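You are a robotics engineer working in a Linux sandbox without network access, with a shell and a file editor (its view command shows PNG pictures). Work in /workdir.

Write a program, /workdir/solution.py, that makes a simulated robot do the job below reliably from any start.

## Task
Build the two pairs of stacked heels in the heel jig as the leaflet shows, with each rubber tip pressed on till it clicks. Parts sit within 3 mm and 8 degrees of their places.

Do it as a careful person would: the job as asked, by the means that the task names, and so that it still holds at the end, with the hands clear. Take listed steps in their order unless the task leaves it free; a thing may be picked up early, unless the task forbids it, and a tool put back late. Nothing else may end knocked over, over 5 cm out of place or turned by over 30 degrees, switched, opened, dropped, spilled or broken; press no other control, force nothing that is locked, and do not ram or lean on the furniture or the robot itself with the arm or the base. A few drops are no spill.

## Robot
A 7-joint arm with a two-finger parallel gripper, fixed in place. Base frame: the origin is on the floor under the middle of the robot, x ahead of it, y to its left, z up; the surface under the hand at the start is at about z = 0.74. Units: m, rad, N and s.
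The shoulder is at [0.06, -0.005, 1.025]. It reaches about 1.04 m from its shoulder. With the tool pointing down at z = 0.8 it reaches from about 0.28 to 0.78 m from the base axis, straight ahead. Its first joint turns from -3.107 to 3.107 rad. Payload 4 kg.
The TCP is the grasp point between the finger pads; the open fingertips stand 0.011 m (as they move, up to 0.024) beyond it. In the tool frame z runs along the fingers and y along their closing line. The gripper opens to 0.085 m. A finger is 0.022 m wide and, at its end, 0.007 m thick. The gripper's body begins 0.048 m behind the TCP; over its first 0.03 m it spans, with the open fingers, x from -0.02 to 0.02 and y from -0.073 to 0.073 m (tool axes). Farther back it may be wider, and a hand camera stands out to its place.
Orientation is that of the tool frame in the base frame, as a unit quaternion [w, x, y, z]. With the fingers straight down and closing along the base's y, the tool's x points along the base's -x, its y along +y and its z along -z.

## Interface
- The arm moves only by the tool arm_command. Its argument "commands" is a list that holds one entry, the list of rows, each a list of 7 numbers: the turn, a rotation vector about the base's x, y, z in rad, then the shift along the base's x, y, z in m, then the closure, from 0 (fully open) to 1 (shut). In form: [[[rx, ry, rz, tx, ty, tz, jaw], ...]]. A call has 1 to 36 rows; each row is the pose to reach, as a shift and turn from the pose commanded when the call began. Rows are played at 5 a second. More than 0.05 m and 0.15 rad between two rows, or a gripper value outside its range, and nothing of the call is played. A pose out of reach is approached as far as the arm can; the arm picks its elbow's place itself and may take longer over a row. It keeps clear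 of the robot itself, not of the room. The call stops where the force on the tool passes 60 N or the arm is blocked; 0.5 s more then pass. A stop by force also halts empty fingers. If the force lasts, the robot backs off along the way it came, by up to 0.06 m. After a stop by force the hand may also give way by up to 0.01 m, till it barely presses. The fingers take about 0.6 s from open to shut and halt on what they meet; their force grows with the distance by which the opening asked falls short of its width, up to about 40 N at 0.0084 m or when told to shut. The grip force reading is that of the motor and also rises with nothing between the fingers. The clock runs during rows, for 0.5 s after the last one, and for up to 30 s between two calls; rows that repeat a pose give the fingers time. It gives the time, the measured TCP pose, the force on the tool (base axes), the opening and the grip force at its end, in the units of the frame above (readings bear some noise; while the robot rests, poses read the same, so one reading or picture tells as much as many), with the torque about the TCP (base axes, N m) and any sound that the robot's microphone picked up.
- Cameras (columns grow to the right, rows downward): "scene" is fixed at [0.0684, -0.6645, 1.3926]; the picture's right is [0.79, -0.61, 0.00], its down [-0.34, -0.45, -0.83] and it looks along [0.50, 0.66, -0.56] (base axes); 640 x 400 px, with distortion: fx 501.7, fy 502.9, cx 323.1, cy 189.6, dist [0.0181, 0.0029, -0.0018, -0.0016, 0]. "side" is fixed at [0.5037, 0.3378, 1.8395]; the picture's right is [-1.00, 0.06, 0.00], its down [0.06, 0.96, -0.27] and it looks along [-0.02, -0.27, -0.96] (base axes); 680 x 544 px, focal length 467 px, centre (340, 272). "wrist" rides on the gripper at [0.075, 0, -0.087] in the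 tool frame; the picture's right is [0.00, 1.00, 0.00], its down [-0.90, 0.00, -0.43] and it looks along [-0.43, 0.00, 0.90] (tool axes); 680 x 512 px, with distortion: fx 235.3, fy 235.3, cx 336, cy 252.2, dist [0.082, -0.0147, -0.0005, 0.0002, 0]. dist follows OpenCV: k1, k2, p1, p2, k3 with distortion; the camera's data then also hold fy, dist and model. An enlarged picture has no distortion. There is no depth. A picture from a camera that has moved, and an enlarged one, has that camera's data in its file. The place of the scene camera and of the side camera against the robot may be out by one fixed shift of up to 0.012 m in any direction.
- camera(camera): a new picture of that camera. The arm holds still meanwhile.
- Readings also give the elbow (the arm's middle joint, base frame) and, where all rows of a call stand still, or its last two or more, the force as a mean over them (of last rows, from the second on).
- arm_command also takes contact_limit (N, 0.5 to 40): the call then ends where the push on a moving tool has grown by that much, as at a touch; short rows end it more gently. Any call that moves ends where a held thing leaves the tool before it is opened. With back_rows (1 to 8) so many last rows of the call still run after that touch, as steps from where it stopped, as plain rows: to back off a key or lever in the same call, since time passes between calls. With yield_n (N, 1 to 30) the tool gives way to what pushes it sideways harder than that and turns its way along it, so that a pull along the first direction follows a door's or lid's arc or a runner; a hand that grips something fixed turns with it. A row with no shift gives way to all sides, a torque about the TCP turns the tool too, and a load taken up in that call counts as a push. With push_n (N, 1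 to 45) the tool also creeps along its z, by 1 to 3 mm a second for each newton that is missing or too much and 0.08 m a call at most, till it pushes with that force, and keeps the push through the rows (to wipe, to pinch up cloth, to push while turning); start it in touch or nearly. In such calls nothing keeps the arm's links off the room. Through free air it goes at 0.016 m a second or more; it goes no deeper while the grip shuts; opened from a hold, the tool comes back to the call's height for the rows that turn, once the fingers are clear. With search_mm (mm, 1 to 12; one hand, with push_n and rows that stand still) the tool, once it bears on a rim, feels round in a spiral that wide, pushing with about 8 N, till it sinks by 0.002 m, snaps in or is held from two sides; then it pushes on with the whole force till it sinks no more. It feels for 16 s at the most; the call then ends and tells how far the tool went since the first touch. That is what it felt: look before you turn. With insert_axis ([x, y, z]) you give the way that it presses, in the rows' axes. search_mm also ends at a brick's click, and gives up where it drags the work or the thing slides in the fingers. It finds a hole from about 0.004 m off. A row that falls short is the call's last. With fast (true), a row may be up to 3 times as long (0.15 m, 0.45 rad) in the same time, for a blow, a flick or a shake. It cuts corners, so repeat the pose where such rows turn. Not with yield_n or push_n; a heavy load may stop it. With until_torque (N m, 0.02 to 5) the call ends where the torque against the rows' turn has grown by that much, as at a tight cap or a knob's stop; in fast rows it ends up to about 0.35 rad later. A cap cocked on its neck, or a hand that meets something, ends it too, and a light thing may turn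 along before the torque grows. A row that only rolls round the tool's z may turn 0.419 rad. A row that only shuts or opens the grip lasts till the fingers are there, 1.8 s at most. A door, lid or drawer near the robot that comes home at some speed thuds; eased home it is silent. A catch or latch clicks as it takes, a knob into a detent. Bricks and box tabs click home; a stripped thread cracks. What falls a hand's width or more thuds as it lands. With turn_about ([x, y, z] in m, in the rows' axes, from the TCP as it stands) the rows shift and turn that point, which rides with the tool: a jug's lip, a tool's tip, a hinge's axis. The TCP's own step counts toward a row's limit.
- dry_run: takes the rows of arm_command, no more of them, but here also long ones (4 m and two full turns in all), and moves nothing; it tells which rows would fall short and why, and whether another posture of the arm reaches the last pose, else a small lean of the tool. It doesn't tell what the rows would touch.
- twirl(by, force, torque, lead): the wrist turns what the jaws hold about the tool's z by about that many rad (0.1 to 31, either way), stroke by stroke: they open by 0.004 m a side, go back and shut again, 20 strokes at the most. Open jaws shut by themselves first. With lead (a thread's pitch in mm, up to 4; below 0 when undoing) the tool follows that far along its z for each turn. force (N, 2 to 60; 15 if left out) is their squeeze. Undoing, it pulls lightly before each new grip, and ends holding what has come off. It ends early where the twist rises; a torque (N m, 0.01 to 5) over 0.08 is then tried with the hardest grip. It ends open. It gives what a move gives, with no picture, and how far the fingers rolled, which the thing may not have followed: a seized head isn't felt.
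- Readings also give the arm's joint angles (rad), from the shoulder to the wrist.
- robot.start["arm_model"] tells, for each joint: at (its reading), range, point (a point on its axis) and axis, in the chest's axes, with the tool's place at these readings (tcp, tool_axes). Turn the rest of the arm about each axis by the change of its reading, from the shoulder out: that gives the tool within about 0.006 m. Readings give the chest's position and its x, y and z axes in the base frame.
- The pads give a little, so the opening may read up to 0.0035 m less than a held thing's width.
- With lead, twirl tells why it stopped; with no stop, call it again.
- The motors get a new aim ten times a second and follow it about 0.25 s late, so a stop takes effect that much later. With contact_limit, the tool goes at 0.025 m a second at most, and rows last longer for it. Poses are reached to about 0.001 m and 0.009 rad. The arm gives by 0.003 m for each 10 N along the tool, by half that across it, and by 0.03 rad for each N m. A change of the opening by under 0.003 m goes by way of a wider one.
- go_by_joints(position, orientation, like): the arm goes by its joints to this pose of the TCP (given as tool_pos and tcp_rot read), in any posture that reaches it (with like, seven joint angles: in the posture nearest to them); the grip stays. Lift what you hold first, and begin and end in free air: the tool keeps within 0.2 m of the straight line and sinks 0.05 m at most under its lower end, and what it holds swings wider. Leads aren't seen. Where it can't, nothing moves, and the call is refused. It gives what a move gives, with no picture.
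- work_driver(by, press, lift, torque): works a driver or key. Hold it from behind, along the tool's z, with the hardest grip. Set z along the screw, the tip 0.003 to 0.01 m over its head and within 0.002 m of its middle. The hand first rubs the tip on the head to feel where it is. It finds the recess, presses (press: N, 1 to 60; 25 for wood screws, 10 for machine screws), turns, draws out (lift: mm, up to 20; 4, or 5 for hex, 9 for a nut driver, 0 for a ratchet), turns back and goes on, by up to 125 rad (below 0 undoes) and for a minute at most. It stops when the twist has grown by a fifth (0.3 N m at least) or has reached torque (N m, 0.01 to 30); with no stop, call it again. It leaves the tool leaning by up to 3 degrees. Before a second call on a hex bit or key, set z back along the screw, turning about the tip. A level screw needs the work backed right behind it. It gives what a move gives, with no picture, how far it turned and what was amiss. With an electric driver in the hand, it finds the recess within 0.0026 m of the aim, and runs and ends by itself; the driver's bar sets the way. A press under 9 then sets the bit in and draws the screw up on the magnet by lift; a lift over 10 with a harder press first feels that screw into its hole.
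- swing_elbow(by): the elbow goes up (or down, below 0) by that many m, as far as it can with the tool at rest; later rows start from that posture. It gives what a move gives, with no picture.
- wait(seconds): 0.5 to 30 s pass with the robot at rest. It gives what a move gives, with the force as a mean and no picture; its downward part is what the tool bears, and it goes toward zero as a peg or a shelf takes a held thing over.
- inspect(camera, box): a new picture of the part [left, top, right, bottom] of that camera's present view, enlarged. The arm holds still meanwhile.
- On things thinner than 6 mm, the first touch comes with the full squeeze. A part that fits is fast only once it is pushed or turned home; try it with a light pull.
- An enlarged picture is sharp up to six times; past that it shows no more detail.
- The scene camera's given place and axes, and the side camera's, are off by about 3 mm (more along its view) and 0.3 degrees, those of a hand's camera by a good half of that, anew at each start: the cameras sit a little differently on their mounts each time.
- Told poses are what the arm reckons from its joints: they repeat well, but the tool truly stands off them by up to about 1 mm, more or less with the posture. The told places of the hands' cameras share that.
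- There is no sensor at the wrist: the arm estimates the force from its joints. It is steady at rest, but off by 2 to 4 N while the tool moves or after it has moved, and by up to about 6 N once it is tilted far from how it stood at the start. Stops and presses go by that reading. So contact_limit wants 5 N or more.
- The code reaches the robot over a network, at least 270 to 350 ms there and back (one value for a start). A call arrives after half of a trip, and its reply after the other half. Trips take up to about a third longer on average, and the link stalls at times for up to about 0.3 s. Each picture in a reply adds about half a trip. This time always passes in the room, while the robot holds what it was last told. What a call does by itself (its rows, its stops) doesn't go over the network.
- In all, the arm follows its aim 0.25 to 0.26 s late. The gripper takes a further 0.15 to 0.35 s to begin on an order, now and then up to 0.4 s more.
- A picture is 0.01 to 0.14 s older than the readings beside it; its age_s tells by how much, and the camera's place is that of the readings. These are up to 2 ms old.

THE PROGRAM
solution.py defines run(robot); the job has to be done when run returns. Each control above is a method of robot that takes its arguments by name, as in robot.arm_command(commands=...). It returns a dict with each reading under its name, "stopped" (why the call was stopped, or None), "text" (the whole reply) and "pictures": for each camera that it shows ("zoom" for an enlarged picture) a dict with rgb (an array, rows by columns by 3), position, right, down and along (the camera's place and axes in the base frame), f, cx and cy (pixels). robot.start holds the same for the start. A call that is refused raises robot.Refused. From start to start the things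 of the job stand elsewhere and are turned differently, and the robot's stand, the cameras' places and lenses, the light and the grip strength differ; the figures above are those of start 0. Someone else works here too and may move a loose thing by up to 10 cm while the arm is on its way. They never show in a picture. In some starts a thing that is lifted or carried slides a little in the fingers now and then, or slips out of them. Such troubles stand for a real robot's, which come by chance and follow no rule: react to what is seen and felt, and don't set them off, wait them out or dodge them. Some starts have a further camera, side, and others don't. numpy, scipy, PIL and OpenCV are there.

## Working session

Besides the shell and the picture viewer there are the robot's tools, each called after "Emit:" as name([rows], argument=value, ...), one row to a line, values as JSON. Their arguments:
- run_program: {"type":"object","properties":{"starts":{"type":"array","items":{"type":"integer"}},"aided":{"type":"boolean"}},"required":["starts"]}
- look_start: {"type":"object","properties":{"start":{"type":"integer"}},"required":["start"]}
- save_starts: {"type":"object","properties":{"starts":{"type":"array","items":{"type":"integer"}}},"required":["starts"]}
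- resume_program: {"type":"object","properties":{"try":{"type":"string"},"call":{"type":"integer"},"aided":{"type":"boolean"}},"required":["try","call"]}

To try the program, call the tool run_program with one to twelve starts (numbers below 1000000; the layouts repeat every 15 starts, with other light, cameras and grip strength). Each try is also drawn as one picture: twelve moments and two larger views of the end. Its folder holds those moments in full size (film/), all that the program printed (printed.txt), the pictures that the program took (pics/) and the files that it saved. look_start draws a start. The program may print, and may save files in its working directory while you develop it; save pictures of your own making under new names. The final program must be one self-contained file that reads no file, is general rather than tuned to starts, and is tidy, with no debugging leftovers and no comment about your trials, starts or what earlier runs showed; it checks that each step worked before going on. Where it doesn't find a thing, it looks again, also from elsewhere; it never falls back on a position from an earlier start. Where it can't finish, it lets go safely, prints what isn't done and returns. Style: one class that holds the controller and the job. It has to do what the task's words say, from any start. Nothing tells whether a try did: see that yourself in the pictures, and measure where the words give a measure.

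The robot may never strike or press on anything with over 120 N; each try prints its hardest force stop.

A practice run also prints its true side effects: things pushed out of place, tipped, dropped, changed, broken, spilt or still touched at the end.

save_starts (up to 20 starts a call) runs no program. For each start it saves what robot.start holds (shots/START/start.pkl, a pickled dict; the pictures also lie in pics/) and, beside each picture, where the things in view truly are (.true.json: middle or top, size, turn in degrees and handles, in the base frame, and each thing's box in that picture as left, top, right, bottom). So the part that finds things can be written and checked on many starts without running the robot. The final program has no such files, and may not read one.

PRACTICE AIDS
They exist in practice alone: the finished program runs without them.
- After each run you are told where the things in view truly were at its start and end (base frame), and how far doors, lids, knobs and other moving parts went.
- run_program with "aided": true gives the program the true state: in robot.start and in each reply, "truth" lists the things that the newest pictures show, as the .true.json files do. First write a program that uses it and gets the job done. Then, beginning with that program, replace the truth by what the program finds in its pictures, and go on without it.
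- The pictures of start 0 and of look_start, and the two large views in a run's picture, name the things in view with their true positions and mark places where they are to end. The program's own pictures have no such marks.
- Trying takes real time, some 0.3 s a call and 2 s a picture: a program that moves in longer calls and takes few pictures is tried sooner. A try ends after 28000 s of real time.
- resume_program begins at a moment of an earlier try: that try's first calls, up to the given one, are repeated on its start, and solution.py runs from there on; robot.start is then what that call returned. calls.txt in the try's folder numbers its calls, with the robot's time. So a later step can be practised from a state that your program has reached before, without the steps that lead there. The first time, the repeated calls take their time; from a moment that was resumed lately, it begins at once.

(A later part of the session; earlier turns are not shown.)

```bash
    """Offset (px) and strength of the edge along each normal. A sign of 1 asks for a darker inside."""
    steps = np.arange(-np.ceil(reach) - 1, np.ceil(reach) + 1.1, 0.5)
    line = pixels[:, None] + steps[:, None] * normal[:, None]
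    profile = sum(sample(image, line + k * normal[:, None, ::-1] * [1, -1]) for k in (-1.5, 0, 1.5)) / 3
    slope = profile[:, 2:] - profile[:, :-2]
    size = np.linalg.norm(slope, axis=2) * (slope.sum(2) * sign[:, None] >= 0)
    before, here, after, steps = size[:, :-2], size[:, 1:-1], size[:, 2:], steps[2:-2]
    peaks = np.where((here >= before) & (here >= after), here, 0)
    best = np.arange(len(pixels)), np.argmax(peaks * np.exp(-(steps / reach) ** 2), 1)
    shift = (before - after)[best] / np.minimum((before + after - 2 * here)[best], -1e-9) / 4
    return steps[best[1]] + np.clip(shift, -0.5, 0.5), peaks[best]


def fit_edges(model, start, spread, reaches):
    """Adjusts parameters till model(x), a list of (view, points, tangents, signs), lies on the pictures' edges.

    spread is how far each may stray from start; reaches are the search distances of the rounds, in mm.
    Gives the parameters and the share of the points in view that lie on an edge.
    """
    def misses(x):
        pixels = np.concatenate([project(view, points) for view, points, _, _ in model(x)])
        return ((pixels - found[:, :2]) * found[:, 2:4]).sum(1)

    x, spread = np.array(start, float), np.array(spread)
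    for reach in reaches:
        found = []
        for view, points, tangents, sign in model(x):
            limit = max(reach * MM * view.focal / np.median(abs((points - view.eye) @ view.axes[2])), 1.5)
            pixels, normal = normals(view, points, tangents)
            offset, size = nearest_edges(view.image, pixels, normal, sign, limit)
            found.append(np.c_[pixels + offset[:, None] * normal, normal / max(limit / 4, 0.5),
                               size ** 2 / (size ** 2 + 0.03 ** 2), shown(view, points)])
        found = np.concatenate(found)
        weight, miss, step = found[:, 4] * found[:, 5], misses(x), np.zeros(len(x))
        slopes = np.array([(misses(x + d) - miss) * 1e3 for d in np.diag(spread) * 1e-3])
        for _ in range(5):
            weighted = slopes * weight / (1 + (miss + step @ slopes) ** 2)
            step = -np.linalg.solve(weighted @ slopes.T + np.eye(len(x)), weighted @ miss + (x - start) / spread)
        x += step * spread
    return x, (weight * (abs(misses(x)) < 2)).sum() / max(found[:, 5].sum(), 1)


# ---------------------------------------------------------------- finding parts

def part_edges(view, part, which=None):
    """Points, tangents and signs of a part's edges: those that show in the view, or the chosen ones."""
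    form = part.form
    which = showing(form, local(part, view.eye)) if which is None else which
    return placed(part, form.edges[which]), form.tangents[which] @ part.axes.T, form.signs[which]


def match(view, part):
    """How well the part's edges agree with the picture, up to 1."""
    points, tangents, _ = part_edges(view, part)
    scores = agreement(view.sharp, *normals(view, points, tangents))
    return scores.sum() / max(shown(view, points).sum(), 0.8 * len(points))


def search(view, edges, form, centres, attitudes):
    """The part that suits a map of edges best among all these places and attitudes."""
    best, mean = Record(score=-np.inf), centres.mean(0)
    for axes in attitudes:
        part = Record(form=form, axes=axes, origin=mean - axes @ form.centre)
        points, tangents, _ = part_edges(view, part)
        _, normal = normals(view, points, tangents)
        scores = agreement(edges, project(view, (centres - mean)[:, None] + points), normal).mean(1)
        if scores.max() > best.score:
            best = changed(part, origin=part.origin + centres[scores.argmax()] - mean, score=scores.max())
    return best


def settle(views, part, spread, reaches=(2, 1.5, 1, 1, 0.7)):
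    """The part fitted closely to the pictures. spread: shifts along and turns about its own axes."""
    def moved(x):
        return changed(part, axes=part.axes @ turn(x[3:]), origin=placed(part, x[:3]))

    def model(x):
        return [(view, *part_edges(view, moved(x), which)) for view, which in zip(views, chosen)]

    chosen = [showing(part.form, local(part, view.eye)) for view in views]
    x, share = fit_edges(model, np.zeros(6), np.maximum(spread, 1e-6), reaches)
    return changed(moved(x), share=share, score=np.mean([match(view, moved(x)) for view in views]))


def round_spots(view, z):
    """Places at height z that are ringed by edges at about a part's radius."""
    step = 2 * MM
    rough = grid(np.arange(0.1, 1.1, 0.02), span(0.9, 0.02), [z])
    rough = rough[shown(view, rough)]
    if len(rough) < 2:
        return np.zeros((0, 3))
    xs, ys = (np.arange(rough[:, i].min() - 0.03, rough[:, i].max() + 0.03, step) for i in (0, 1))
    points = grid(xs, ys, [z]).reshape(len(xs), len(ys), 3)
    ring = (grid(span(0.03, step), span(0.03, step)) @ [1, 1j]).reshape(31, 31)
    total = 0
    for angle in np.arange(8) * np.pi / 8:
        strength = np.maximum(agreement(view.sharp, *normals(view, points, spin(angle)[:, 1])), 0) ** 2
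        sector = np.exp(-((abs(ring) - 0.024) / 0.005) ** 4) * (abs(wrap(2 * (np.angle(ring) - angle))) <= np.pi / 8)
        total = total + np.sqrt(np.maximum(cv2.filter2D(strength, -1, sector / sector.sum()), 0)) / 8
    total = cv2.GaussianBlur(total, (0, 0), 1.5)
    return points[(total >= cv2.dilate(total, np.ones((15, 15)))) & (total > 0.19) & shown(view, points)]


def lying_part(view, form, spot):
    """The best part of this form that lies flat on the table near spot."""
    places = spot + grid(span(0.016, 0.002), span(0.016, 0.002), [form.centre[2]])
    rough = search(view, view.soft, form, places, spin(np.arange(40) * np.pi / 20))
    places = centre(rough) + grid(span(0.0024, 0.0006), span(0.0024, 0.0006), [0])
    return search(view, view.sharp, form, places, spin(span(0.15, 0.03)) @ rough.axes)


def table_colour(view, points):
    """Log colour of the bare table: that of the brightest of these points."""
    colours = sample(view.image, project(view, points))[shown(view, points)]
    return np.median(colours[colours.min(1) >= np.percentile(colours.min(1), 60)], axis=0)


def colour_miss(tint, colour, shade=0.08):
    """How far a log colour against the table is from a named one, allowing for glare and, by weight, for shade."""
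    misses = tint[..., None, :] - np.log(np.add.outer([0, 0.1, 0.2], COLOURS[colour]))
    return np.linalg.norm(misses @ [[shade, 1, 0], [shade, -1, 1], [shade, 0, -1]], axis=-1).min(-1)


def colour_of(view, part):
    """The part's colour among those that its kind comes in, or None where too little of it shows."""
    inside = placed(part, part.form.inside)
    around = placed(part, np.r_[part.form.foot * 1.4, part.form.foot * 1.9])
    if shown(view, inside).mean() < 0.5 or shown(view, around).mean() < 0.2:
        return None
    tint = np.median(sample(view.image, project(view, inside))[shown(view, inside)], 0) - table_colour(view, around)
    miss, colour = min((colour_miss(tint, colour), colour) for colour in FORMS if FORMS[colour].name == part.form.name)
    return colour if miss < 0.35 else None


def painted(view, colour, table, twins):
    """The view with a map of where it has this colour; what the twins of that colour cover counts for little."""
    tint = cv2.GaussianBlur(view.image, (0, 0), 0.7 * MM * view.scale) - table_colour(view, table)
    own = colour_miss(tint, colour, 0.15)
    others = [colour_miss(tint, other, 0.15) for other in COLOURS if not alike(colour, other)]
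    nearest = np.min(others + [np.linalg.norm(tint @ [[0.15, 1, 0], [0.15, -1, 1], [0.15, 0, -1]], axis=-1)], axis=0)
    paint = np.clip(0.5 + (np.minimum(nearest, 0.3) - own) / 0.08, 0, 1) * view.free
    return changed(view, paint=(paint * (0.3 + 0.7 * without(view, map(body, twins)).free)).astype(np.float32))


def alike(a, b):
    return np.allclose(COLOURS[a], COLOURS[b], atol=0.05)


def painted_spots(views, around, reach):
    """The places above the table round a point where the most views show the colour."""
    step = 3 * MM
    axes = span(reach, step), span(reach, step), np.arange(0.003, 0.085, step)
    points = around + grid(*axes).reshape(-1, len(axes[2]), 3)
    votes = 1
    for view in views:
        edged = cv2.GaussianBlur(np.linalg.norm(view.soft, axis=2) ** 2 * view.paint, (0, 0), 0.014 * view.scale)
        votes = votes * (0.003 + sample(np.sqrt(edged) * cv2.GaussianBlur(view.paint, (0, 0), 0.01 * view.scale),
                                        project(view, points)))
    votes = votes.reshape([len(axis) for axis in axes])
    peaks = np.flatnonzero(votes == ndimage.maximum_filter(votes, 11))
    return points.reshape(-1, 3)[peaks[np.argsort(-votes.flat[peaks])[:5]]]


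def fallen_part(views, form, spot, tilt, table, random):
    """The best part near spot that is tilted by about so much; a swarm of poses closes in on it."""
    count, some = 1200, slice(None, None, 2)
    yaws = spin(random.uniform(-np.pi, np.pi, (2, count)))
    axes = yaws[0] @ turn(np.outer(random.normal(tilt, 0.4, count), [1, 0, 0])) @ yaws[1]
    centres = spot + random.normal(0, 0.007, (count, 3))
    for noise in np.geomspace(3.5, 0.4, 12) * MM:
        points, inside = ((p - form.centre) @ axes.transpose(0, 2, 1) for p in (form.edges[some], form.inside[some]))
        centres[:, 2] = np.maximum(centres[:, 2], table - points[..., 2].min(1))
        scores = 0
        for view in views:
            shows = showing(form, form.centre + ((view.eye - centres)[:, None] @ axes)[:, 0])[:, some]
            fits = agreement(cv2.GaussianBlur(view.sharp, (0, 0), noise * view.scale * 0.7),
                             *normals(view, centres[:, None] + points, form.tangents[some] @ axes.transpose(0, 2, 1)))
            paint = sample(view.paint, project(view, centres[:, None] + inside)).mean(1)
            scores = scores + ((fits * shows).sum(1) / shows.sum(1) + 0.03) * (paint + 0.1)
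        best = np.argsort(-scores)[np.arange(count) // 12]
        part = Record(form=form, axes=axes[best[0]], origin=centres[best[0]] - axes[best[0]] @ form.centre)
        axes = turn(random.normal(0, 40 * noise, (count, 3))) @ axes[best]
        centres = centres[best] + random.normal(0, 0.7 * noise, (count, 3))
    part = settle(views, part, [0.003] * 3 + [0.1] * 3)
    paint = np.mean([sample(view.paint, project(view, placed(part, form.inside))) for view in views])
    return changed(part, merit=part.score * paint ** 0.5)


# ---------------------------------------------------------------- finding the jig and the table

def green_plate(view, z):
    """Rough place and yaw of the jig's green plate on a table at height z."""
    step = 3 * MM
    xs, ys = np.arange(0.15, 1.1, step), span(0.6, step)
    points = grid(xs, ys, [z + PLATE[1, 2]]).reshape(len(xs), len(ys), 3)
    green = np.clip((sample(view.image, project(view, points)) @ [-0.5, 1, -0.5] - 0.09) / 0.06, 0, 1)
    window = grid(span(0.12, step), span(0.21, step), [0]).reshape(81, 141, 3)
    best = (-np.inf, None)
    for yaw in span(0.3, 0.02) - np.pi / 2:
        beyond = np.maximum(PLATE[0] - window @ spin(yaw), window @ spin(yaw) - PLATE[1])[..., :2].max(-1)
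        pattern = (beyond < 0) - 1.0 * ((beyond >= 0) & (beyond < 0.015))
        scores = cv2.filter2D(green * shown(view, points), -1, pattern, borderType=cv2.BORDER_CONSTANT)
        if scores.max() > best[0]:
            best = scores.max(), np.r_[points.reshape(-1, 3)[scores.argmax(), :2], z, yaw]
    return best[1]


def fit_rims(views, start, spread, reaches):
    """Fits the jig's place and yaw and the camera's mount (ten numbers) to the pockets' bright rims."""
    def model(x):
        axes = spin(x[3])
        return [(mounted(view, x[4:]), RIM_POINTS @ axes.T + x[:3], RIM_TANGENTS @ axes.T, -np.ones(len(RIM_POINTS)))
                for view in views]

    return fit_edges(model, start, np.maximum(spread, 1e-6), reaches)


def leaflet_behind(view, jig):
    """The leaflet's frame, from the lines printed on it, and how well they match."""
    points = np.concatenate([line @ SHEET for line, _ in PRINTED_LINES])
    tangents = np.concatenate([np.tile(along, (len(line), 1)) for line, along in PRINTED_LINES])
    origins = placed(jig, grid(span(0.13, 0.003), np.arange(0.04, 0.16, 0.003), [0]))
    best = Record(score=-np.inf)
    for axes in jig.axes @ spin(span(0.18, 0.015)):
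        _, normal = normals(view, points @ axes.T + origins.mean(0), tangents @ axes.T)
        scores = agreement(view.soft, project(view, origins[:, None] + points @ axes.T), normal).mean(1)
        if scores.max() > best.score:
            best = Record(axes=axes, origin=origins[scores.argmax()], score=scores.max())
    return best


def long_edge(views, jig, nearest, farthest):
    """Where the clearest edge along the table lies between two distances from the jig (its y)."""
    depths = np.arange(nearest, farthest, 0.001)
    along = np.r_[np.arange(-0.5, -0.27, 0.005), np.arange(0.27, 0.5, 0.005)]
    points = placed(jig, grid(depths, along, [0])[:, [1, 0, 2]]).reshape(len(depths), -1, 3)
    scores = sum(agreement(view.soft, *normals(view, points, jig.axes[:, 0])) for view in views)
    return depths[scores.mean(1).argmax()]


E
cat > /tmp/tail.py <<'E'
# ---------------------------------------------------------------- the controller and the job

class HeelBuilder:
    """Drives the arm and builds the heels. A RuntimeError means that the present attempt has to be given up."""

    def __init__(self, robot):
        self.robot = robot
        model = robot.start["arm_model"]
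        joints = np.array(model["point"])
        self.shoulder = joints[1] + robot.start["chest position"]
        self.arm_length = np.linalg.norm(joints[3] - joints[1]) + np.linalg.norm(joints[5] - joints[3])
        self.hand_length = np.linalg.norm(model["tcp"] - joints[5])
        self.random = np.random.default_rng(0)
        self.jaw = 0.0
        self.clicked = False
        self.note(robot.start)
        self.mount = np.zeros(6)
        camera = make_view(robot.start["pictures"]["wrist"], self.mount, 1)
        self.camera = changed(camera, eye=local(self.tool, camera.eye), axes=camera.axes @ self.tool.axes)
        self.jig = self.leaflet = None
        self.front = self.wall = None   # the table's two long edges, as y in the jig's frame
        self.loose = []
        self.stacks = [[] for _ in POCKETS]
        self.held = None                # in the tool's frame
        self.lost = None                # the part that is to be looked for, at the place where it was last known
        self.setbacks = 0               # since the last part was fitted

    # ------------------------------------------------------------ moving

    def note(self, reply):
        w, x, y, z = reply["tcp_rot"]
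        self.tool = Record(axes=Rotation.from_quat([x, y, z, w]).as_matrix(), origin=np.array(reply["tool_pos"]))
        roll = reply["joint angles"][6]
        self.pose = tool_pose(self.tool.axes, self.tool.origin, roll / 2 + self.bearing(self.tool.origin))
        self.opening = reply["grip_width"]
        self.clicked |= "snap" in str(reply.get("heard"))
        return reply

    def bearing(self, point):
        return np.arctan2(point[1] - self.shoulder[1], point[0] - self.shoulder[0])

    def play(self, way, **options):
        """Runs through the poses of way and tells why it was stopped, if it was."""
        base = self.tool
        for first in range(0, len(way), 23):
            frames = [tool_frame(pose) for pose in way[first:first + 23]]
            rows = [[*Rotation.from_matrix(frame.axes @ base.axes.T).as_rotvec().tolist(),
                     *(frame.origin - base.origin).tolist(), float(self.jaw)] for frame in frames]
            stopped = self.note(self.robot.arm_command(commands=[rows], **options))["stopped"]
            if self.held and (self.opening < self.held.width - 0.012 or "left the tool" in str(stopped)):
                self.lost, self.held = changed(self.in_hand(self.pose), fell=True), None
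                raise RuntimeError(f"the {name(self.lost)} slipped out of the fingers")
            if stopped:
                return stopped
            base = frames[-1]
        return None

    def move(self, *poses, step=0.035):
        """Moves through free air, pausing at each corner so as not to cut it."""
        way = []
        for a, b in zip([self.pose, *poses], poses):
            if not way or abs(b - a).max() > 0.002:
                way += trace([a, b], step) + [b]
        stopped = self.play(way)
        if stopped or np.linalg.norm(self.pose[:3] - poses[-1][:3]) > 0.02:
            raise RuntimeError(stopped or "the arm fell short of a pose")

    def feel(self, pose, limit):
        """Moves slowly toward pose and ends where the push has grown by limit."""
        return self.play(trace([self.pose, pose], 0.004), contact_limit=limit)

    def set_opening(self, opening):
        self.jaw = float(np.clip(1 - opening / FULL_OPENING, 0, 1))
        self.play([self.pose] * 3)

    def take_posture(self, point, yaw, tilt):
        """Goes to a high pose in the posture that has the elbow on top and the last joint near its middle."""
        x, y, z, w = Rotation.from_matrix(tool_frame(np.r_[point, yaw, 0, tilt]).axes).as_quat().tolist()
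        like = np.array([-self.bearing(point), 0.15, 0, 1.6, 0, 1.4 - tilt, yaw - self.bearing(point)])
        self.note(self.robot.go_by_joints(position=point.tolist(), orientation=[w, x, y, z], like=like.tolist()))

    def in_hand(self, pose):
        """The held part as it stands with the tool at pose."""
        frame = tool_frame(pose)
        return changed(self.held, axes=frame.axes @ self.held.axes, origin=placed(frame, self.held.origin))

    # ------------------------------------------------------------ keeping clear

    def reachable(self, pose, spare=0.02):
        wrist = pose[:3] - self.hand_length * tool_frame(pose).axes[:, 2]
        return (0.255 < np.linalg.norm(wrist - self.shoulder) < self.arm_length - spare
                and abs(pose[3] - self.bearing(pose)) < 2.45 and np.hypot(*pose[:2]) > 0.31)

    def obstacles(self, leave_out=None):
        """Points on all that stands on the table, each with the room that it needs."""
        parts = [part for part in sum(self.stacks, self.loose) if part is not leave_out]
        small = np.concatenate([placed(self.jig, JIG_BODY), *map(body, parts)])
        return np.r_[np.c_[small, np.zeros(len(small))],
                     np.c_[placed(self.leaflet, SHEET_BODY), np.full(len(SHEET_BODY), 0.007)]]

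    def clearance(self, poses, opening, obstacles, load=None):
        """The least gap between the hand, with what it holds, and the obstacles and the wall; 0 if under the table."""
        boxes = hand_boxes(opening)
        outline, least = corners(boxes).reshape(-1, 3), 0.03
        if load:
            outline, boxes = np.r_[outline, body(load)], np.r_[boxes, [[body(load).min(0), body(load).max(0)]]]
        for pose in poses:
            frame = tool_frame(pose)
            hand = placed(frame, outline)
            near = obstacles[(abs(obstacles[:, :3] - obstacles[:, :3].clip(hand.min(0), hand.max(0))) < 0.04).all(1)]
            points = local(frame, near[:, :3])[:, None]
            gaps = np.linalg.norm(points - points.clip(boxes[:, 0], boxes[:, 1]), axis=2)
            _, back, height = local(self.jig, hand).T
            least = min(least, (gaps - near[:, 3:]).min(initial=1), self.wall - back.max())
            if least <= 0 or height.min() < 0:
                return 0
        return least

    def route(self, goal, opening):
        """Corners of a clear way: up, back from the leaflet, across, in and down. None if there is none.

        A held part goes low and over as few things as it can, so that it comes to no harm should it slip.
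        """
        obstacles, known = self.obstacles(), {}
        others = np.array([part.origin[:2] for part in self.loose] + [[0, 0]])

        def exits(pose, z):
            high = pose + RISE * max(z - pose[2], 0)
            ways = [[high, high]]
            for direction in (-self.jig.axes[:, 1], -spin(self.bearing(pose))[:, 0]):
                for distance in (0.04, 0.08, 0.11, 0.15, 0.2, 0.26):
                    ways.append([high, high + np.r_[distance * direction, 0, 0, 0]])
            return [way + [np.r_[way[1][:2], z, way[1][3:]]] for way in ways] if self.held else ways

        def cost(poses):
            way = np.array(poses)[:, :3]
            legs = np.linalg.norm(np.diff(way, axis=0), axis=1)
            if not self.held:
                return legs.sum() + way[:, 2].max()
            points = way[:-1] + np.linspace(0.03, 0.97, 16)[:, None, None] * np.diff(way, axis=0)
            x, y, z = local(self.jig, points).T
            over_part = np.linalg.norm(points[..., None, :2] - others, axis=-1).min(-1).T < 0.045
            over_jig = (abs(x) < PLATE[1, 0] + 0.03) & (y > PLATE[0, 1] - 0.03)
            return legs @ (30 * z + 3 * over_part + 8 * over_jig + 20 * (y < self.front + 0.045)).mean(1)

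        def clear(a, b):
            key = a.tobytes() + b.tobytes()
            if key not in known:
                way = trace([a, b], 0.015)
                known[key] = (all(self.reachable(pose, 0.01) for pose in way)
                              and self.clearance(way, opening, obstacles, self.held) > 0.004)
            return known[key]

        heights = [0.115, 0.16, 0.21]
        if self.held:
            heights = self.pose[2] - body(self.in_hand(self.pose))[:, 2].min() + np.array([20, 42, 65, 90, 135]) * MM
        routes = [out + back[::-1] for z in self.jig.origin[2] + heights
                  for out in exits(self.pose, z) for back in exits(goal, z)]
        for poses in sorted(routes, key=cost):
            legs = sorted(zip(poses, poses[1:]), key=lambda leg: np.linalg.norm(leg[0] - leg[1]))
            if all(clear(a, b) for a, b in legs if abs(a - b).max() > 0):
                return poses + [goal]
        return None

    def travel(self, goal, opening=None):
        """Goes to goal by a clear way; an empty hand takes the given opening as it goes."""
        poses = self.route(goal, opening or self.opening)
        if poses is None:
            raise RuntimeError("there is no clear way for the hand")
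        if opening:
            if poses[0][2] > self.pose[2] + 0.03:
                self.move(poses.pop(0))
            self.jaw = 1 - opening / FULL_OPENING
        self.move(*poses, step=0.03 if self.held else 0.04)

    # ------------------------------------------------------------ looking

    def picture(self, point, width):
        """A new picture of about this width round a point. The fingers are marked as hidden, except in view.whole."""
        point = local(self.tool, point)
        distance = np.linalg.norm(point - self.camera.eye)
        half = PICTURE_SIZE / 2 * min(width * self.camera.focal / distance / PICTURE_SIZE[0], 1)
        middle = project(self.camera, point).clip(half, PICTURE_SIZE - half)
        reply = self.robot.inspect(camera="wrist", box=np.r_[middle - half, middle + half].round().astype(int).tolist())
        view = make_view(reply["pictures"]["zoom"], self.mount, distance)
        return changed(without(view, placed(self.tool, corners(hand_boxes(self.opening)[:6]))), whole=view)

    def look_at(self, point, width=0.55, side=0, distance=0.34):
        """A picture of a point from as high as the reach allows or from one side (1 or -1); None if out of reach."""
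        obstacles = self.obstacles()
        for slant in np.radians([28, 36, 45, 20, 54] if side else [0, 6, 12, -12, 20, 28, 36, 45]):
            for yaw in self.bearing(point) + (side * np.array([1.1, 0.8, 1.4, 0.5]) if side else [0, 0.5, -0.5]):
                pose = np.r_[0, 0, 0, yaw, 0, slant + 0.1]
                eye = point + distance * (np.cos(slant) * UP - np.sin(slant) * spin(yaw)[:, 0])
                pose[:3] = eye - tool_frame(pose).axes @ self.camera.eye
                if (self.reachable(pose) and self.clearance([pose], self.opening, obstacles) > 0.015
                        and self.route(pose, self.opening)):
                    self.travel(pose)
                    return self.picture(point, width)
        return None

    def find_jig(self):
        """Finds the jig and the leaflet from high up, looking from several places if need be."""
        for y, yaw, tilt in ((0, 0, 0.5), (0.12, 0, 0.4), (-0.12, 0, 0.4), (0, 0.5, 0.6), (0, -0.5, 0.6)):
            self.take_posture(np.array([0.46, y, 1.1]), yaw, tilt)
            view = self.picture(placed(self.tool, 0.35 * UP), np.inf)
            for z in TABLE_HEIGHT + np.array([0, 0.02, -0.02, 0.04, -0.04]):
                x, share = fit_rims([view], np.r_[green_plate(view, z), self.mount],
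                                    [0.01, 0.01, 0.005, 0.05] + [0] * 6, (6, 4, 3, 2))
                if share > 0.62:
                    self.jig = Record(axes=spin(x[3]), origin=x[:3])
                    self.leaflet = leaflet_behind(view, self.jig)
                    if self.leaflet.score > 0.1:
                        self.wall = local(self.jig, self.leaflet.origin)[1] + 0.1
                        return
        raise RuntimeError("the jig and its leaflet were not found")

    def calibrate(self):
        """Measures the jig and the camera's mount from both sides, and feels the height of a pocket's floor."""
        x, views = np.r_[self.jig.origin, heading(self.jig.axes), self.mount], []
        spread = np.array([0.01, 0.01, 0.003, 0.05] + [0.0015] * 3 + [0.003] * 3)
        for side in (1, -1):
            yaw = heading(self.jig.axes) + np.pi * (side < 0)
            for along, height in ((-0.11, 0.11), (-0.03, 0.14), (0.06, 0.12)):
                self.travel(np.r_[placed(self.jig, np.array([side * along, -0.01, height])), yaw, 0, 0])
                views.append(self.picture(placed(self.jig, np.array([side * (along + 0.055), 0, 0.02])), 0.25))
            x, share = fit_rims(views, np.r_[x[:4], self.mount], spread, (5, 4, 3, 2, 1, 1))
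        floor = np.r_[spin(x[3]) @ POCKETS[1] + x[:3], yaw, 0, 0] + RISE * finger_reach(0.015)
        self.travel(floor + RISE * 0.06, 0.015)
        self.move(floor + RISE * 0.015)
        touched = self.feel(floor - RISE * 0.015, 5)
        x[2], spread[2] = self.pose[2] - finger_reach(self.opening) - POCKETS[1, 2], 0
        self.move(floor + RISE * 0.08)
        self.set_opening(FULL_OPENING)
        x, share = fit_rims(views, np.r_[x[:4], self.mount], spread * ([1] * 4 + [2] * 6), (5, 4, 3, 2, 1, 1, 0.7))
        if not touched or share < 0.6:
            raise RuntimeError("the jig could not be measured")
        self.jig, self.mount = Record(axes=spin(x[3]), origin=x[:3]), x[4:]

    def on_table(self, points):
        """Whether points are over the table and beside the jig and the leaflet."""
        x, y, _ = local(self.jig, points).T
        across, back, _ = local(self.leaflet, points).T
        return ((self.front < y) & (y < self.wall) & (abs(x) < 0.75) & ((abs(across) > 0.21) | (back < 0))
                & ((abs(x) > PLATE[1, 0]) | (y < PLATE[0, 1]) | (y > PLATE[1, 1])))

    def table_points(self):
        points = placed(self.jig, grid(span(0.6, 0.015), np.arange(self.front + 0.005, self.wall, 0.015), [0]))
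        return points[self.on_table(points)]

    def lies_flat(self, part):
        return part.axes[2, 2] > 0.997 and abs(part.origin[2] - self.jig.origin[2]) < 0.002

    def scan(self, view):
        """Brings the list of parts that lie flat on the table up to date with a picture; gives those seen in it."""
        flat = [part for part in self.loose if self.lies_flat(part)]
        covers = [part for part in sum(self.stacks, self.loose) if not self.lies_flat(part)]
        view = without(view, [placed(self.leaflet, SHEET_BODY), *map(body, covers)])
        guesses, seen = [part for part in flat if shown(view, body(part)).mean() > 0.6], []
        spots = round_spots(view, self.jig.origin[2] + 0.01) - 0.01 * UP
        for spot in spots[self.on_table(spots)]:
            part = max((lying_part(view, form, spot) for form in (CORE, UPPER, TIP)), key=lambda part: part.score)
            if part.score > 0.35 and self.on_table(part.origin):
                guesses.append(part)
        for part in guesses:
            colour = colour_of(view, part)
            if colour:
                part = settle([view], changed(part, form=FORMS[colour], colour=colour), [0.003, 0.003, 0, 0, 0, 0.1])
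                if part.score > (0.42 if any(same(part, other) for other in flat) else 0.55):
                    seen.append(part)
        seen.sort(key=lambda part: part.score)
        self.loose = [part for part in self.loose if not shown(view, placed(part, part.form.body * 1.1)).all()]
        for part in seen:
            rest = [other for other in self.loose
                    if np.linalg.norm(other.origin - part.origin) > 0.035 or not self.lies_flat(other)]
            if len(rest) == len(self.loose) or shown(view, body(part)).mean() > 0.9:
                self.loose = rest + [part]
        return seen

    def survey(self, shift=0.0):
        """Looks over the whole table for loose parts; shift moves the points of view along it."""
        stations = [(-0.42, 0.06), (-0.3, -0.1), (0, -0.1), (0.3, -0.1), (0.42, 0.06)]
        if local(self.jig, self.pose[:3])[0] > 0:
            stations.reverse()
        views = list(filter(None, (self.look_at(placed(self.jig, np.array([x + shift, y, 0]))) for x, y in stations)))
        if self.front is None:
            self.front = long_edge(views, self.jig, -0.4, -0.1)
            self.wall = long_edge(views, self.jig, 0.12, 0.4) - 0.008
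        for view in views:
            self.scan(view)

    def missing(self):
        """The colours of the parts that are neither in the jig nor known to lie about."""
        return list(Counter(sum(STEPS, ())) - Counter(part.colour for part in sum(self.stacks, self.loose)))

    def best_fallen(self, views, colour, spots):
        """The part of this colour, in any attitude and not known before, that suits the views best. Or None."""
        known = sum(self.stacks, self.loose)
        parts = [changed(fallen_part(views, FORMS[colour], spot, tilt, self.jig.origin[2], self.random), colour=colour)
                 for spot in spots for tilt in np.radians([0, 60, 120, 180])]
        parts = [part for part in parts if part.merit > 0.25
                 and all(np.linalg.norm(centre(part) - centre(other)) > 0.006 for other in known)]
        return max(parts, key=lambda part: part.merit + 0.02 * part.axes[2, 2], default=None)

    def look_round(self, point, colour, width):
        """Pictures of a point from above and from both sides, with maps of where they show this colour."""
        twins = [part for part in sum(self.stacks, self.loose) if alike(part.colour, colour)]
        views = filter(None, (self.look_at(point, width, side, 0.3) for side in (1, 0, -1)))
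        return [painted(without(view, [placed(self.leaflet, SHEET_BODY)]), colour, self.table_points(), twins)
                for view in views]

    def find_fallen(self, colour, point):
        """Looks round a point for a part that may lie anyhow, first widely and then closely."""
        point = np.r_[point[:2], self.jig.origin[2]]
        views = self.look_round(point, colour, 0.5)
        part = len(views) > 1 and self.best_fallen(views, colour, painted_spots(views, point, 0.2))
        if part:
            close = self.look_round(centre(part), colour, 0.2)
            part = len(close) > 1 and self.best_fallen(close, colour, [centre(part)] * 2)
        if part:
            self.take_in(part)
        for view in views:
            self.scan(view)

    def take_in(self, part):
        """Lists a part that was found. One that has dropped right into its place stays there."""
        for pocket in self.waiting():
            if same(part, self.seat(pocket), 0.003) and (part.form is not TIP or self.clicked):
                self.stacks[pocket].append(self.seat(pocket))
                return
        if self.lies_flat(part):
            part = changed(part, axes=spin(heading(part.axes)), origin=np.r_[part.origin[:2], self.jig.origin[2]])
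        self.loose.append(part)

    def seek(self):
        """Looks for a part where it was last known, and failing that over the whole table."""
        lost, self.lost = self.lost, None
        if lost and not lost.fell:
            view = self.look_at(lost.origin)
            if view:
                self.scan(view)
        if lost and (lost.fell or lost.colour in self.missing()):
            self.find_fallen(lost.colour, lost.origin)
        if not lost:
            self.survey(shift=self.random.uniform(-0.1, 0.1))
            for x in (0, 0.35, -0.35):
                for colour in self.missing()[:1]:
                    self.find_fallen(colour, placed(self.jig, np.array([x, -0.05, 0])))
            if self.missing():
                self.setbacks += 3
                raise RuntimeError(f"a {self.missing()[0]} part was not found")

    # ------------------------------------------------------------ picking up

    def grasp(self, part, angle, tilt, margin):
        """A grasp on the part's wall, with the camera side turned by angle from its x, then tilted from its top.

        At angles of 0 and pi a pad lies on the flat. The fingers open by margin on each side.
        """
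        form, turned = part.form, spin(angle)
        axes = turned @ DOWNWARD @ turn([0, tilt, 0])
        sideways = abs(np.cos(tilt)) < 0.45
        height = form.height / 2 if sideways else form.grip if np.cos(tilt) > 0 else form.height - form.grip
        outline = (form.foot + (form.top - form.foot) * min(height, form.grip) / form.height) @ turned
        low, high = outline[:, 1].min(), outline[:, 1].max()
        along = np.mean([outline[abs(outline[:, 1] - side) < 0.7 * MM, 0].mean() for side in (low, high)])
        tip = np.array([0, 0, finger_reach(high - low) - 0.006 * sideways])
        if not sideways:
            slope = np.arctan(np.tan(tilt)) + 1e-6
            along -= np.clip(0.005 / np.tan(2 * slope), -0.011, 0.011) * np.sign(np.cos(tilt))
            tip[0] = -np.copysign(0.011, slope)
        origin = turned @ [along, (low + high) / 2, height] - axes @ tip
        pose = tool_pose(part.axes @ axes, placed(part, origin), self.bearing(part.origin))
        above = pose + RISE * (body(part)[:3 * len(form.foot), 2].max() - placed(tool_frame(pose), tip)[2] + 0.008)
        return Record(part=part, angle=angle, tilt=tilt, margin=margin, pose=pose, above=above, width=high - low,
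                      opening=high - low + 2 * margin,
                      hover=above - np.r_[part.axes @ axes[:, 2], 0, 0, 0] * (0.036 if form is CORE else 0.025))

    def grasp_room(self, grasp, obstacles):
        """How much room there is for the hand on its way to the grasp and up from it."""
        if not (self.reachable(grasp.pose, 0.025) and self.reachable(grasp.pose + RISE * 0.09, 0.015)
                and self.reachable(grasp.hover, 0.015)):
            return 0
        sink = finger_reach(grasp.width) - finger_reach(grasp.opening)
        poses = [grasp.pose + RISE * h for h in (-sink, 0.015, 0.035, 0.06, 0.1)] + [grasp.hover]
        return self.clearance(poses, grasp.opening, obstacles)

    def grasps(self, part, for_fitting):
        """Clear grasps, best first. For fitting they are upright and across flat and round."""
        obstacles, options = self.obstacles(leave_out=part), []
        angles, tilts = np.arange(24) * np.pi / 12, np.radians([0, 10, 20, 28, 35, 42, 49])
        if for_fitting:
            angles, tilts = [0, np.pi], [0]
        elif not self.lies_flat(part):
            tilts = np.radians(span(175, 12.5))
        for angle, tilt, margin in grid(angles, tilts, [0.008, 0.0045]):
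            grasp = self.grasp(part, angle, tilt, margin)
            upright = abs(grasp.pose[4]) < 0.55 and -0.7 < grasp.pose[5] < 1.0
            room = self.grasp_room(grasp, obstacles) if upright else 0
            if room > 0.002:
                left_over = abs(tilt - np.clip(tilt, *LEAN_LIMITS))
                grasp.cost = (abs(tilt) + np.hypot(*grasp.pose[4:]) + 3 * left_over
                              + 0.6 * abs(np.sin(2 * angle)) ** 0.5 + 0.2 * abs(np.cos(angle))
                              + 0.1 * abs(grasp.pose[3] - self.bearing(grasp.pose)) + 0.3 * (margin < 0.008)
                              + 100 * max(0.006 - room, 0) + 0.2 * self.setbacks * self.random.random())
                options.append(grasp)
        return sorted(options, key=lambda grasp: grasp.cost)

    def best_grasp(self, parts, for_fitting):
        """A grasp that the hand can get to, for the first of these parts that has one."""
        for part in parts:
            for grasp in self.grasps(part, for_fitting)[:8]:
                if self.route(grasp.hover, grasp.opening):
                    return grasp
        return None

    def confirm(self, part):
        """The part as a close look shows it, which has to be where it is expected."""
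        view = self.picture(centre(part), 0.21)
        if self.lies_flat(part):
            seen = self.scan(view)
        else:
            seen = [settle([view], part, [0.001] * 3 + [0.03] * 3)]
        seen = [other for other in seen if same(other, part) and other.score > 0.3]
        self.loose = [other for other in self.loose if not same(other, part)] + seen[-1:]
        if not seen:
            self.lost = changed(part, fell=not self.lies_flat(part))
            raise RuntimeError(f"the {name(part)} is not where it was")
        return seen[-1]

    def pick(self, grasp):
        self.travel(grasp.hover, grasp.opening)
        part = self.confirm(grasp.part)
        grasp = self.grasp(part, grasp.angle, grasp.tilt, grasp.margin)
        if self.grasp_room(grasp, self.obstacles(leave_out=part)) < 0.001:
            raise RuntimeError(f"there is no room beside the {name(part)}")
        self.loose = [other for other in self.loose if other is not part]
        self.lost = changed(part, fell=True)
        self.move(grasp.above)
        self.feel(grasp.pose, 7)
        if self.pose[2] - grasp.pose[2] > 0.003:
            raise RuntimeError("the fingers met something on the way down")
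        self.set_opening(0)
        if abs(self.opening - grasp.width) > 0.005:
            self.set_opening(grasp.opening)
            raise RuntimeError(f"the fingers did not close on the {name(part)}")
        origin = local(self.tool, part.origin)
        origin[1] = local(tool_frame(grasp.pose), part.origin)[1]
        self.held = changed(part, axes=self.tool.axes.T @ part.axes, origin=origin, width=self.opening)
        self.lost, self.clicked = None, False

    def check_hold(self, view):
        """Measures how the part now sits between the fingers."""
        part = self.in_hand(self.pose)
        places = centre(part) + grid(span(0.014, 0.001), [0], span(0.008, 0.002)) @ self.tool.axes.T
        attitudes = turn(np.outer(span(0.6, 0.05), self.tool.axes[:, 1])) @ part.axes
        kept, slid = (settle([view], start, [0.003, 0.001, 0.001, 0.01, 0.05, 0.03], (1.5, 1, 1, 0.7))
                      for start in (part, search(view, view.soft, part.form, places, attitudes)))
        part = slid if slid.share > kept.share + 0.05 else kept
        if part.share < 0.4:
            raise RuntimeError(f"the {name(self.held)} does not sit in the fingers as it should")
        self.held = changed(self.held, axes=self.tool.axes.T @ part.axes, origin=local(self.tool, part.origin))

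    # ------------------------------------------------------------ putting down

    def release(self, rise):
        """Opens the fingers and draws the hand up. The part counts as lost till it is seen again."""
        self.lost, self.held = changed(self.in_hand(self.pose), fell=True), None
        self.set_opening(self.opening + 0.016)
        self.move(self.pose + RISE * rise)

    def resting_poses(self):
        """Tool poses that bring the held part, as level as may be, to a free spot where it is easy to take again."""
        obstacles, spots = self.obstacles(), self.table_points()
        low = obstacles[obstacles[:, 2] < self.jig.origin[2] + 0.02, :2]
        room = np.array([np.linalg.norm(low - spot[:2], axis=1).min() for spot in spots])
        room = np.minimum(room, local(self.jig, spots)[:, 1] - self.front - 0.01)
        tilt = np.arctan2(self.held.axes[0, 2], -self.held.axes[2, 2])
        for lean in np.clip(tilt, *LEAN_LIMITS) * np.array([1, 0.8, 0.5, 0]):
            wanted = 0.06 + 0.03 * abs(tilt - lean)
            cost = np.linalg.norm(spots - self.pose[:3], axis=1) + 10 * np.maximum(wanted - room, 0)
            for spot in spots[[i for i in cost.argsort() if room[i] > 0.036]]:
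                if not self.reachable(np.r_[spot + 0.11 * UP, self.bearing(spot), 0, 0]):
                    continue
                for swing in (0, 0.6, -0.6, 1.2, -1.2, 1.8, -1.8):
                    pose = np.r_[0, 0, 0, self.bearing(spot) + swing, 0, lean]
                    part = self.in_hand(pose)
                    pose[:3] = spot - np.r_[centre(part)[:2], body(part)[:, 2].min()]
                    flat = changed(part, axes=spin(heading(part.axes)), origin=spot)
                    if (self.reachable(pose) and self.clearance([pose], self.opening + 0.016, obstacles) > 0.004
                            and self.grasps(flat, True)):
                        yield pose

    def set_aside(self):
        """Puts the held part down on the table."""
        poses = (pose for pose in islice(self.resting_poses(), 40) if self.route(pose + RISE * 0.02, self.opening))
        pose = next(poses, None)
        if pose is None:
            raise RuntimeError("there is no free spot on the table")
        self.travel(pose + RISE * 0.02)
        self.feel(pose - RISE * 0.004, 5)
        part = self.in_hand(pose)
        self.release(0.04)
        if self.lies_flat(part):
            self.take_in(part)
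            self.lost = None

    def waiting(self):
        """The pockets that still lack their part of the present step."""
        step = min(map(len, self.stacks))
        return [pocket for pocket, stack in enumerate(self.stacks) if len(stack) == step < len(STEPS)]

    def seat(self, pocket):
        """The next part of this pocket, at its place."""
        colour = STEPS[len(self.stacks[pocket])][pocket]
        height = sum(part.form.height for part in self.stacks[pocket])
        return Record(form=FORMS[colour], colour=colour, axes=self.jig.axes,
                      origin=placed(self.jig, POCKETS[pocket] + height * UP))

    def carrying_pose(self, place):
        """The tool pose that has the held part at place."""
        axes = place.axes @ self.held.axes.T
        return tool_pose(axes, place.origin - axes @ self.held.origin, self.bearing(place.origin))

    def insert(self, seat, entry, force):
        """Lines the held part up by a picture and lowers it from the entry height; tells whether it went home."""
        view = self.picture(placed(self.tool, np.array([0.03, 0, 0.025])), 0.17)
        self.check_hold(view.whole)
        view = without(view, map(body, sum(self.stacks, [self.in_hand(self.pose)])))
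        x, _ = fit_rims([view], np.r_[self.jig.origin, heading(self.jig.axes), self.mount],
                        [0.001, 0.001] + [0] * 8, (2, 1, 1))
        goal = self.carrying_pose(changed(seat, origin=seat.origin + x[:3] - self.jig.origin))
        self.move(goal + RISE * (entry + 0.007))
        self.move(goal + RISE * (entry + 0.002))
        self.feel(goal - RISE * 0.005, force)
        if self.clicked or abs(self.pose[2] - goal[2]) < 0.003:
            return True
        self.move(self.pose + RISE * (goal[2] + entry + 0.012 - self.pose[2]))
        return False

    def fit(self, pocket):
        """Sets the held part into its pocket or over the pins; a tip is then pressed till it clicks."""
        seat = self.seat(pocket)
        entry = 0.007 if seat.form is CORE else 0.067 - (seat.origin[2] - self.jig.origin[2])
        self.travel(self.carrying_pose(seat) + RISE * (entry + 0.012))
        if not any(self.insert(seat, entry, force) for force in (9, 11, 13)):
            raise RuntimeError(f"the {name(seat)} does not go into its place")
        for force in (16, 24, 35):
            if seat.form is TIP and not self.clicked:
                self.feel(self.pose - RISE * 0.03, force)
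        if seat.form is TIP and not self.clicked:
            raise RuntimeError("the tip did not click")
        self.release(0.06)
        if not self.seated(self.picture(centre(seat), 0.2), seat):
            raise RuntimeError(f"the {name(seat)} is not seen in its place")
        self.stacks[pocket].append(seat)
        self.lost, self.setbacks = None, 0

    @staticmethod
    def seated(view, part):
        """Whether the picture shows the part at its place in the jig."""
        seen = settle([view], part, [0.002, 0.002, 0, 0, 0, 0.05])
        return seen.score > 0.42 and same(seen, part, 0.0025)

    # ------------------------------------------------------------ the job

    def handle_part(self):
        """Fits one part of the present step, or first moves one that lies badly or is in the way."""
        seats = {pocket: self.seat(pocket) for pocket in self.waiting()}
        strays = [part for part in self.loose if not self.lies_flat(part)]
        wanted = [part for part in self.loose if part.colour in [seat.colour for seat in seats.values()]]
        wanted.sort(key=lambda part: np.linalg.norm(part.origin - self.jig.origin))
        grasp = None if strays else self.best_grasp(wanted, True)
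        if grasp:
            self.pick(grasp)
            self.fit(min((pocket for pocket in seats if seats[pocket].colour == grasp.part.colour),
                         key=lambda pocket: np.linalg.norm(seats[pocket].origin - grasp.part.origin)))
            return
        wanted = strays or wanted
        beside = [part for part in self.loose if 0 < np.linalg.norm(part.origin - wanted[0].origin) < 0.1]
        grasp = self.best_grasp(wanted + beside, False)
        if not grasp:
            raise RuntimeError(f"the {name(wanted[0])} cannot be grasped")
        self.pick(grasp)
        self.set_aside()
        self.setbacks += 1

    def back_off(self):
        """Draws an empty hand up and opens it."""
        if not self.held:
            self.play(trace([self.pose, self.pose + RISE * max(self.jig.origin[2] + 0.125 - self.pose[2], 0)], 0.02))
            self.set_opening(FULL_OPENING)

    def build(self):
        self.find_jig()
        self.calibrate()
        self.survey()
        while self.waiting() and self.setbacks < MOST_SETBACKS:
            try:
                if self.held:
                    self.set_aside()
                elif self.lost or (self.missing() and all(map(self.lies_flat, self.loose))):
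                    self.seek()
                else:
                    self.handle_part()
            except (RuntimeError, self.robot.Refused) as error:
                print("Setback:", error)
                self.setbacks += 1
                self.back_off()
        self.look_at(self.jig.origin - 0.05 * self.jig.axes[:, 1])


def run(robot):
    HeelBuilder(robot).build()
E
cat /tmp/head.py /tmp/tail.py > src/main.py
python3 - <<'E'
s=open('/workdir/src/main.py').read()
s=s.replace("from collections import Counter\n","from collections import Counter\nfrom itertools import islice\n")
s=s.replace("MOST_SETBACKS = 12\n","LEAN_LIMITS = (-0.6, 1.15)   # of the hand close over the table; below 0 the camera goes down\nMOST_SETBACKS = 12\n")
s=s.replace("heights = [0.115, 0.16, 0.21]","heights = np.array([115, 160, 210]) * MM")
s=s.replace("(side * np.array([1.1, 0.8, 1.4, 0.5]) if side else [0, 0.5, -0.5])","np.array([1.1, 0.8, 1.4, 0.5] if side else [0, 0.5, -0.5]) * (side or 1)")
open('/workdir/src/main.py','w').write(s)
E
awk 'length>120{print FILENAME": "FNR}' src/main.py; wc -l src/main.py; python3 -m pyflakes src/main.py 2>&1 | head
```

```text
1115 src/main.py
python3.13: No module named pyflakes
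```

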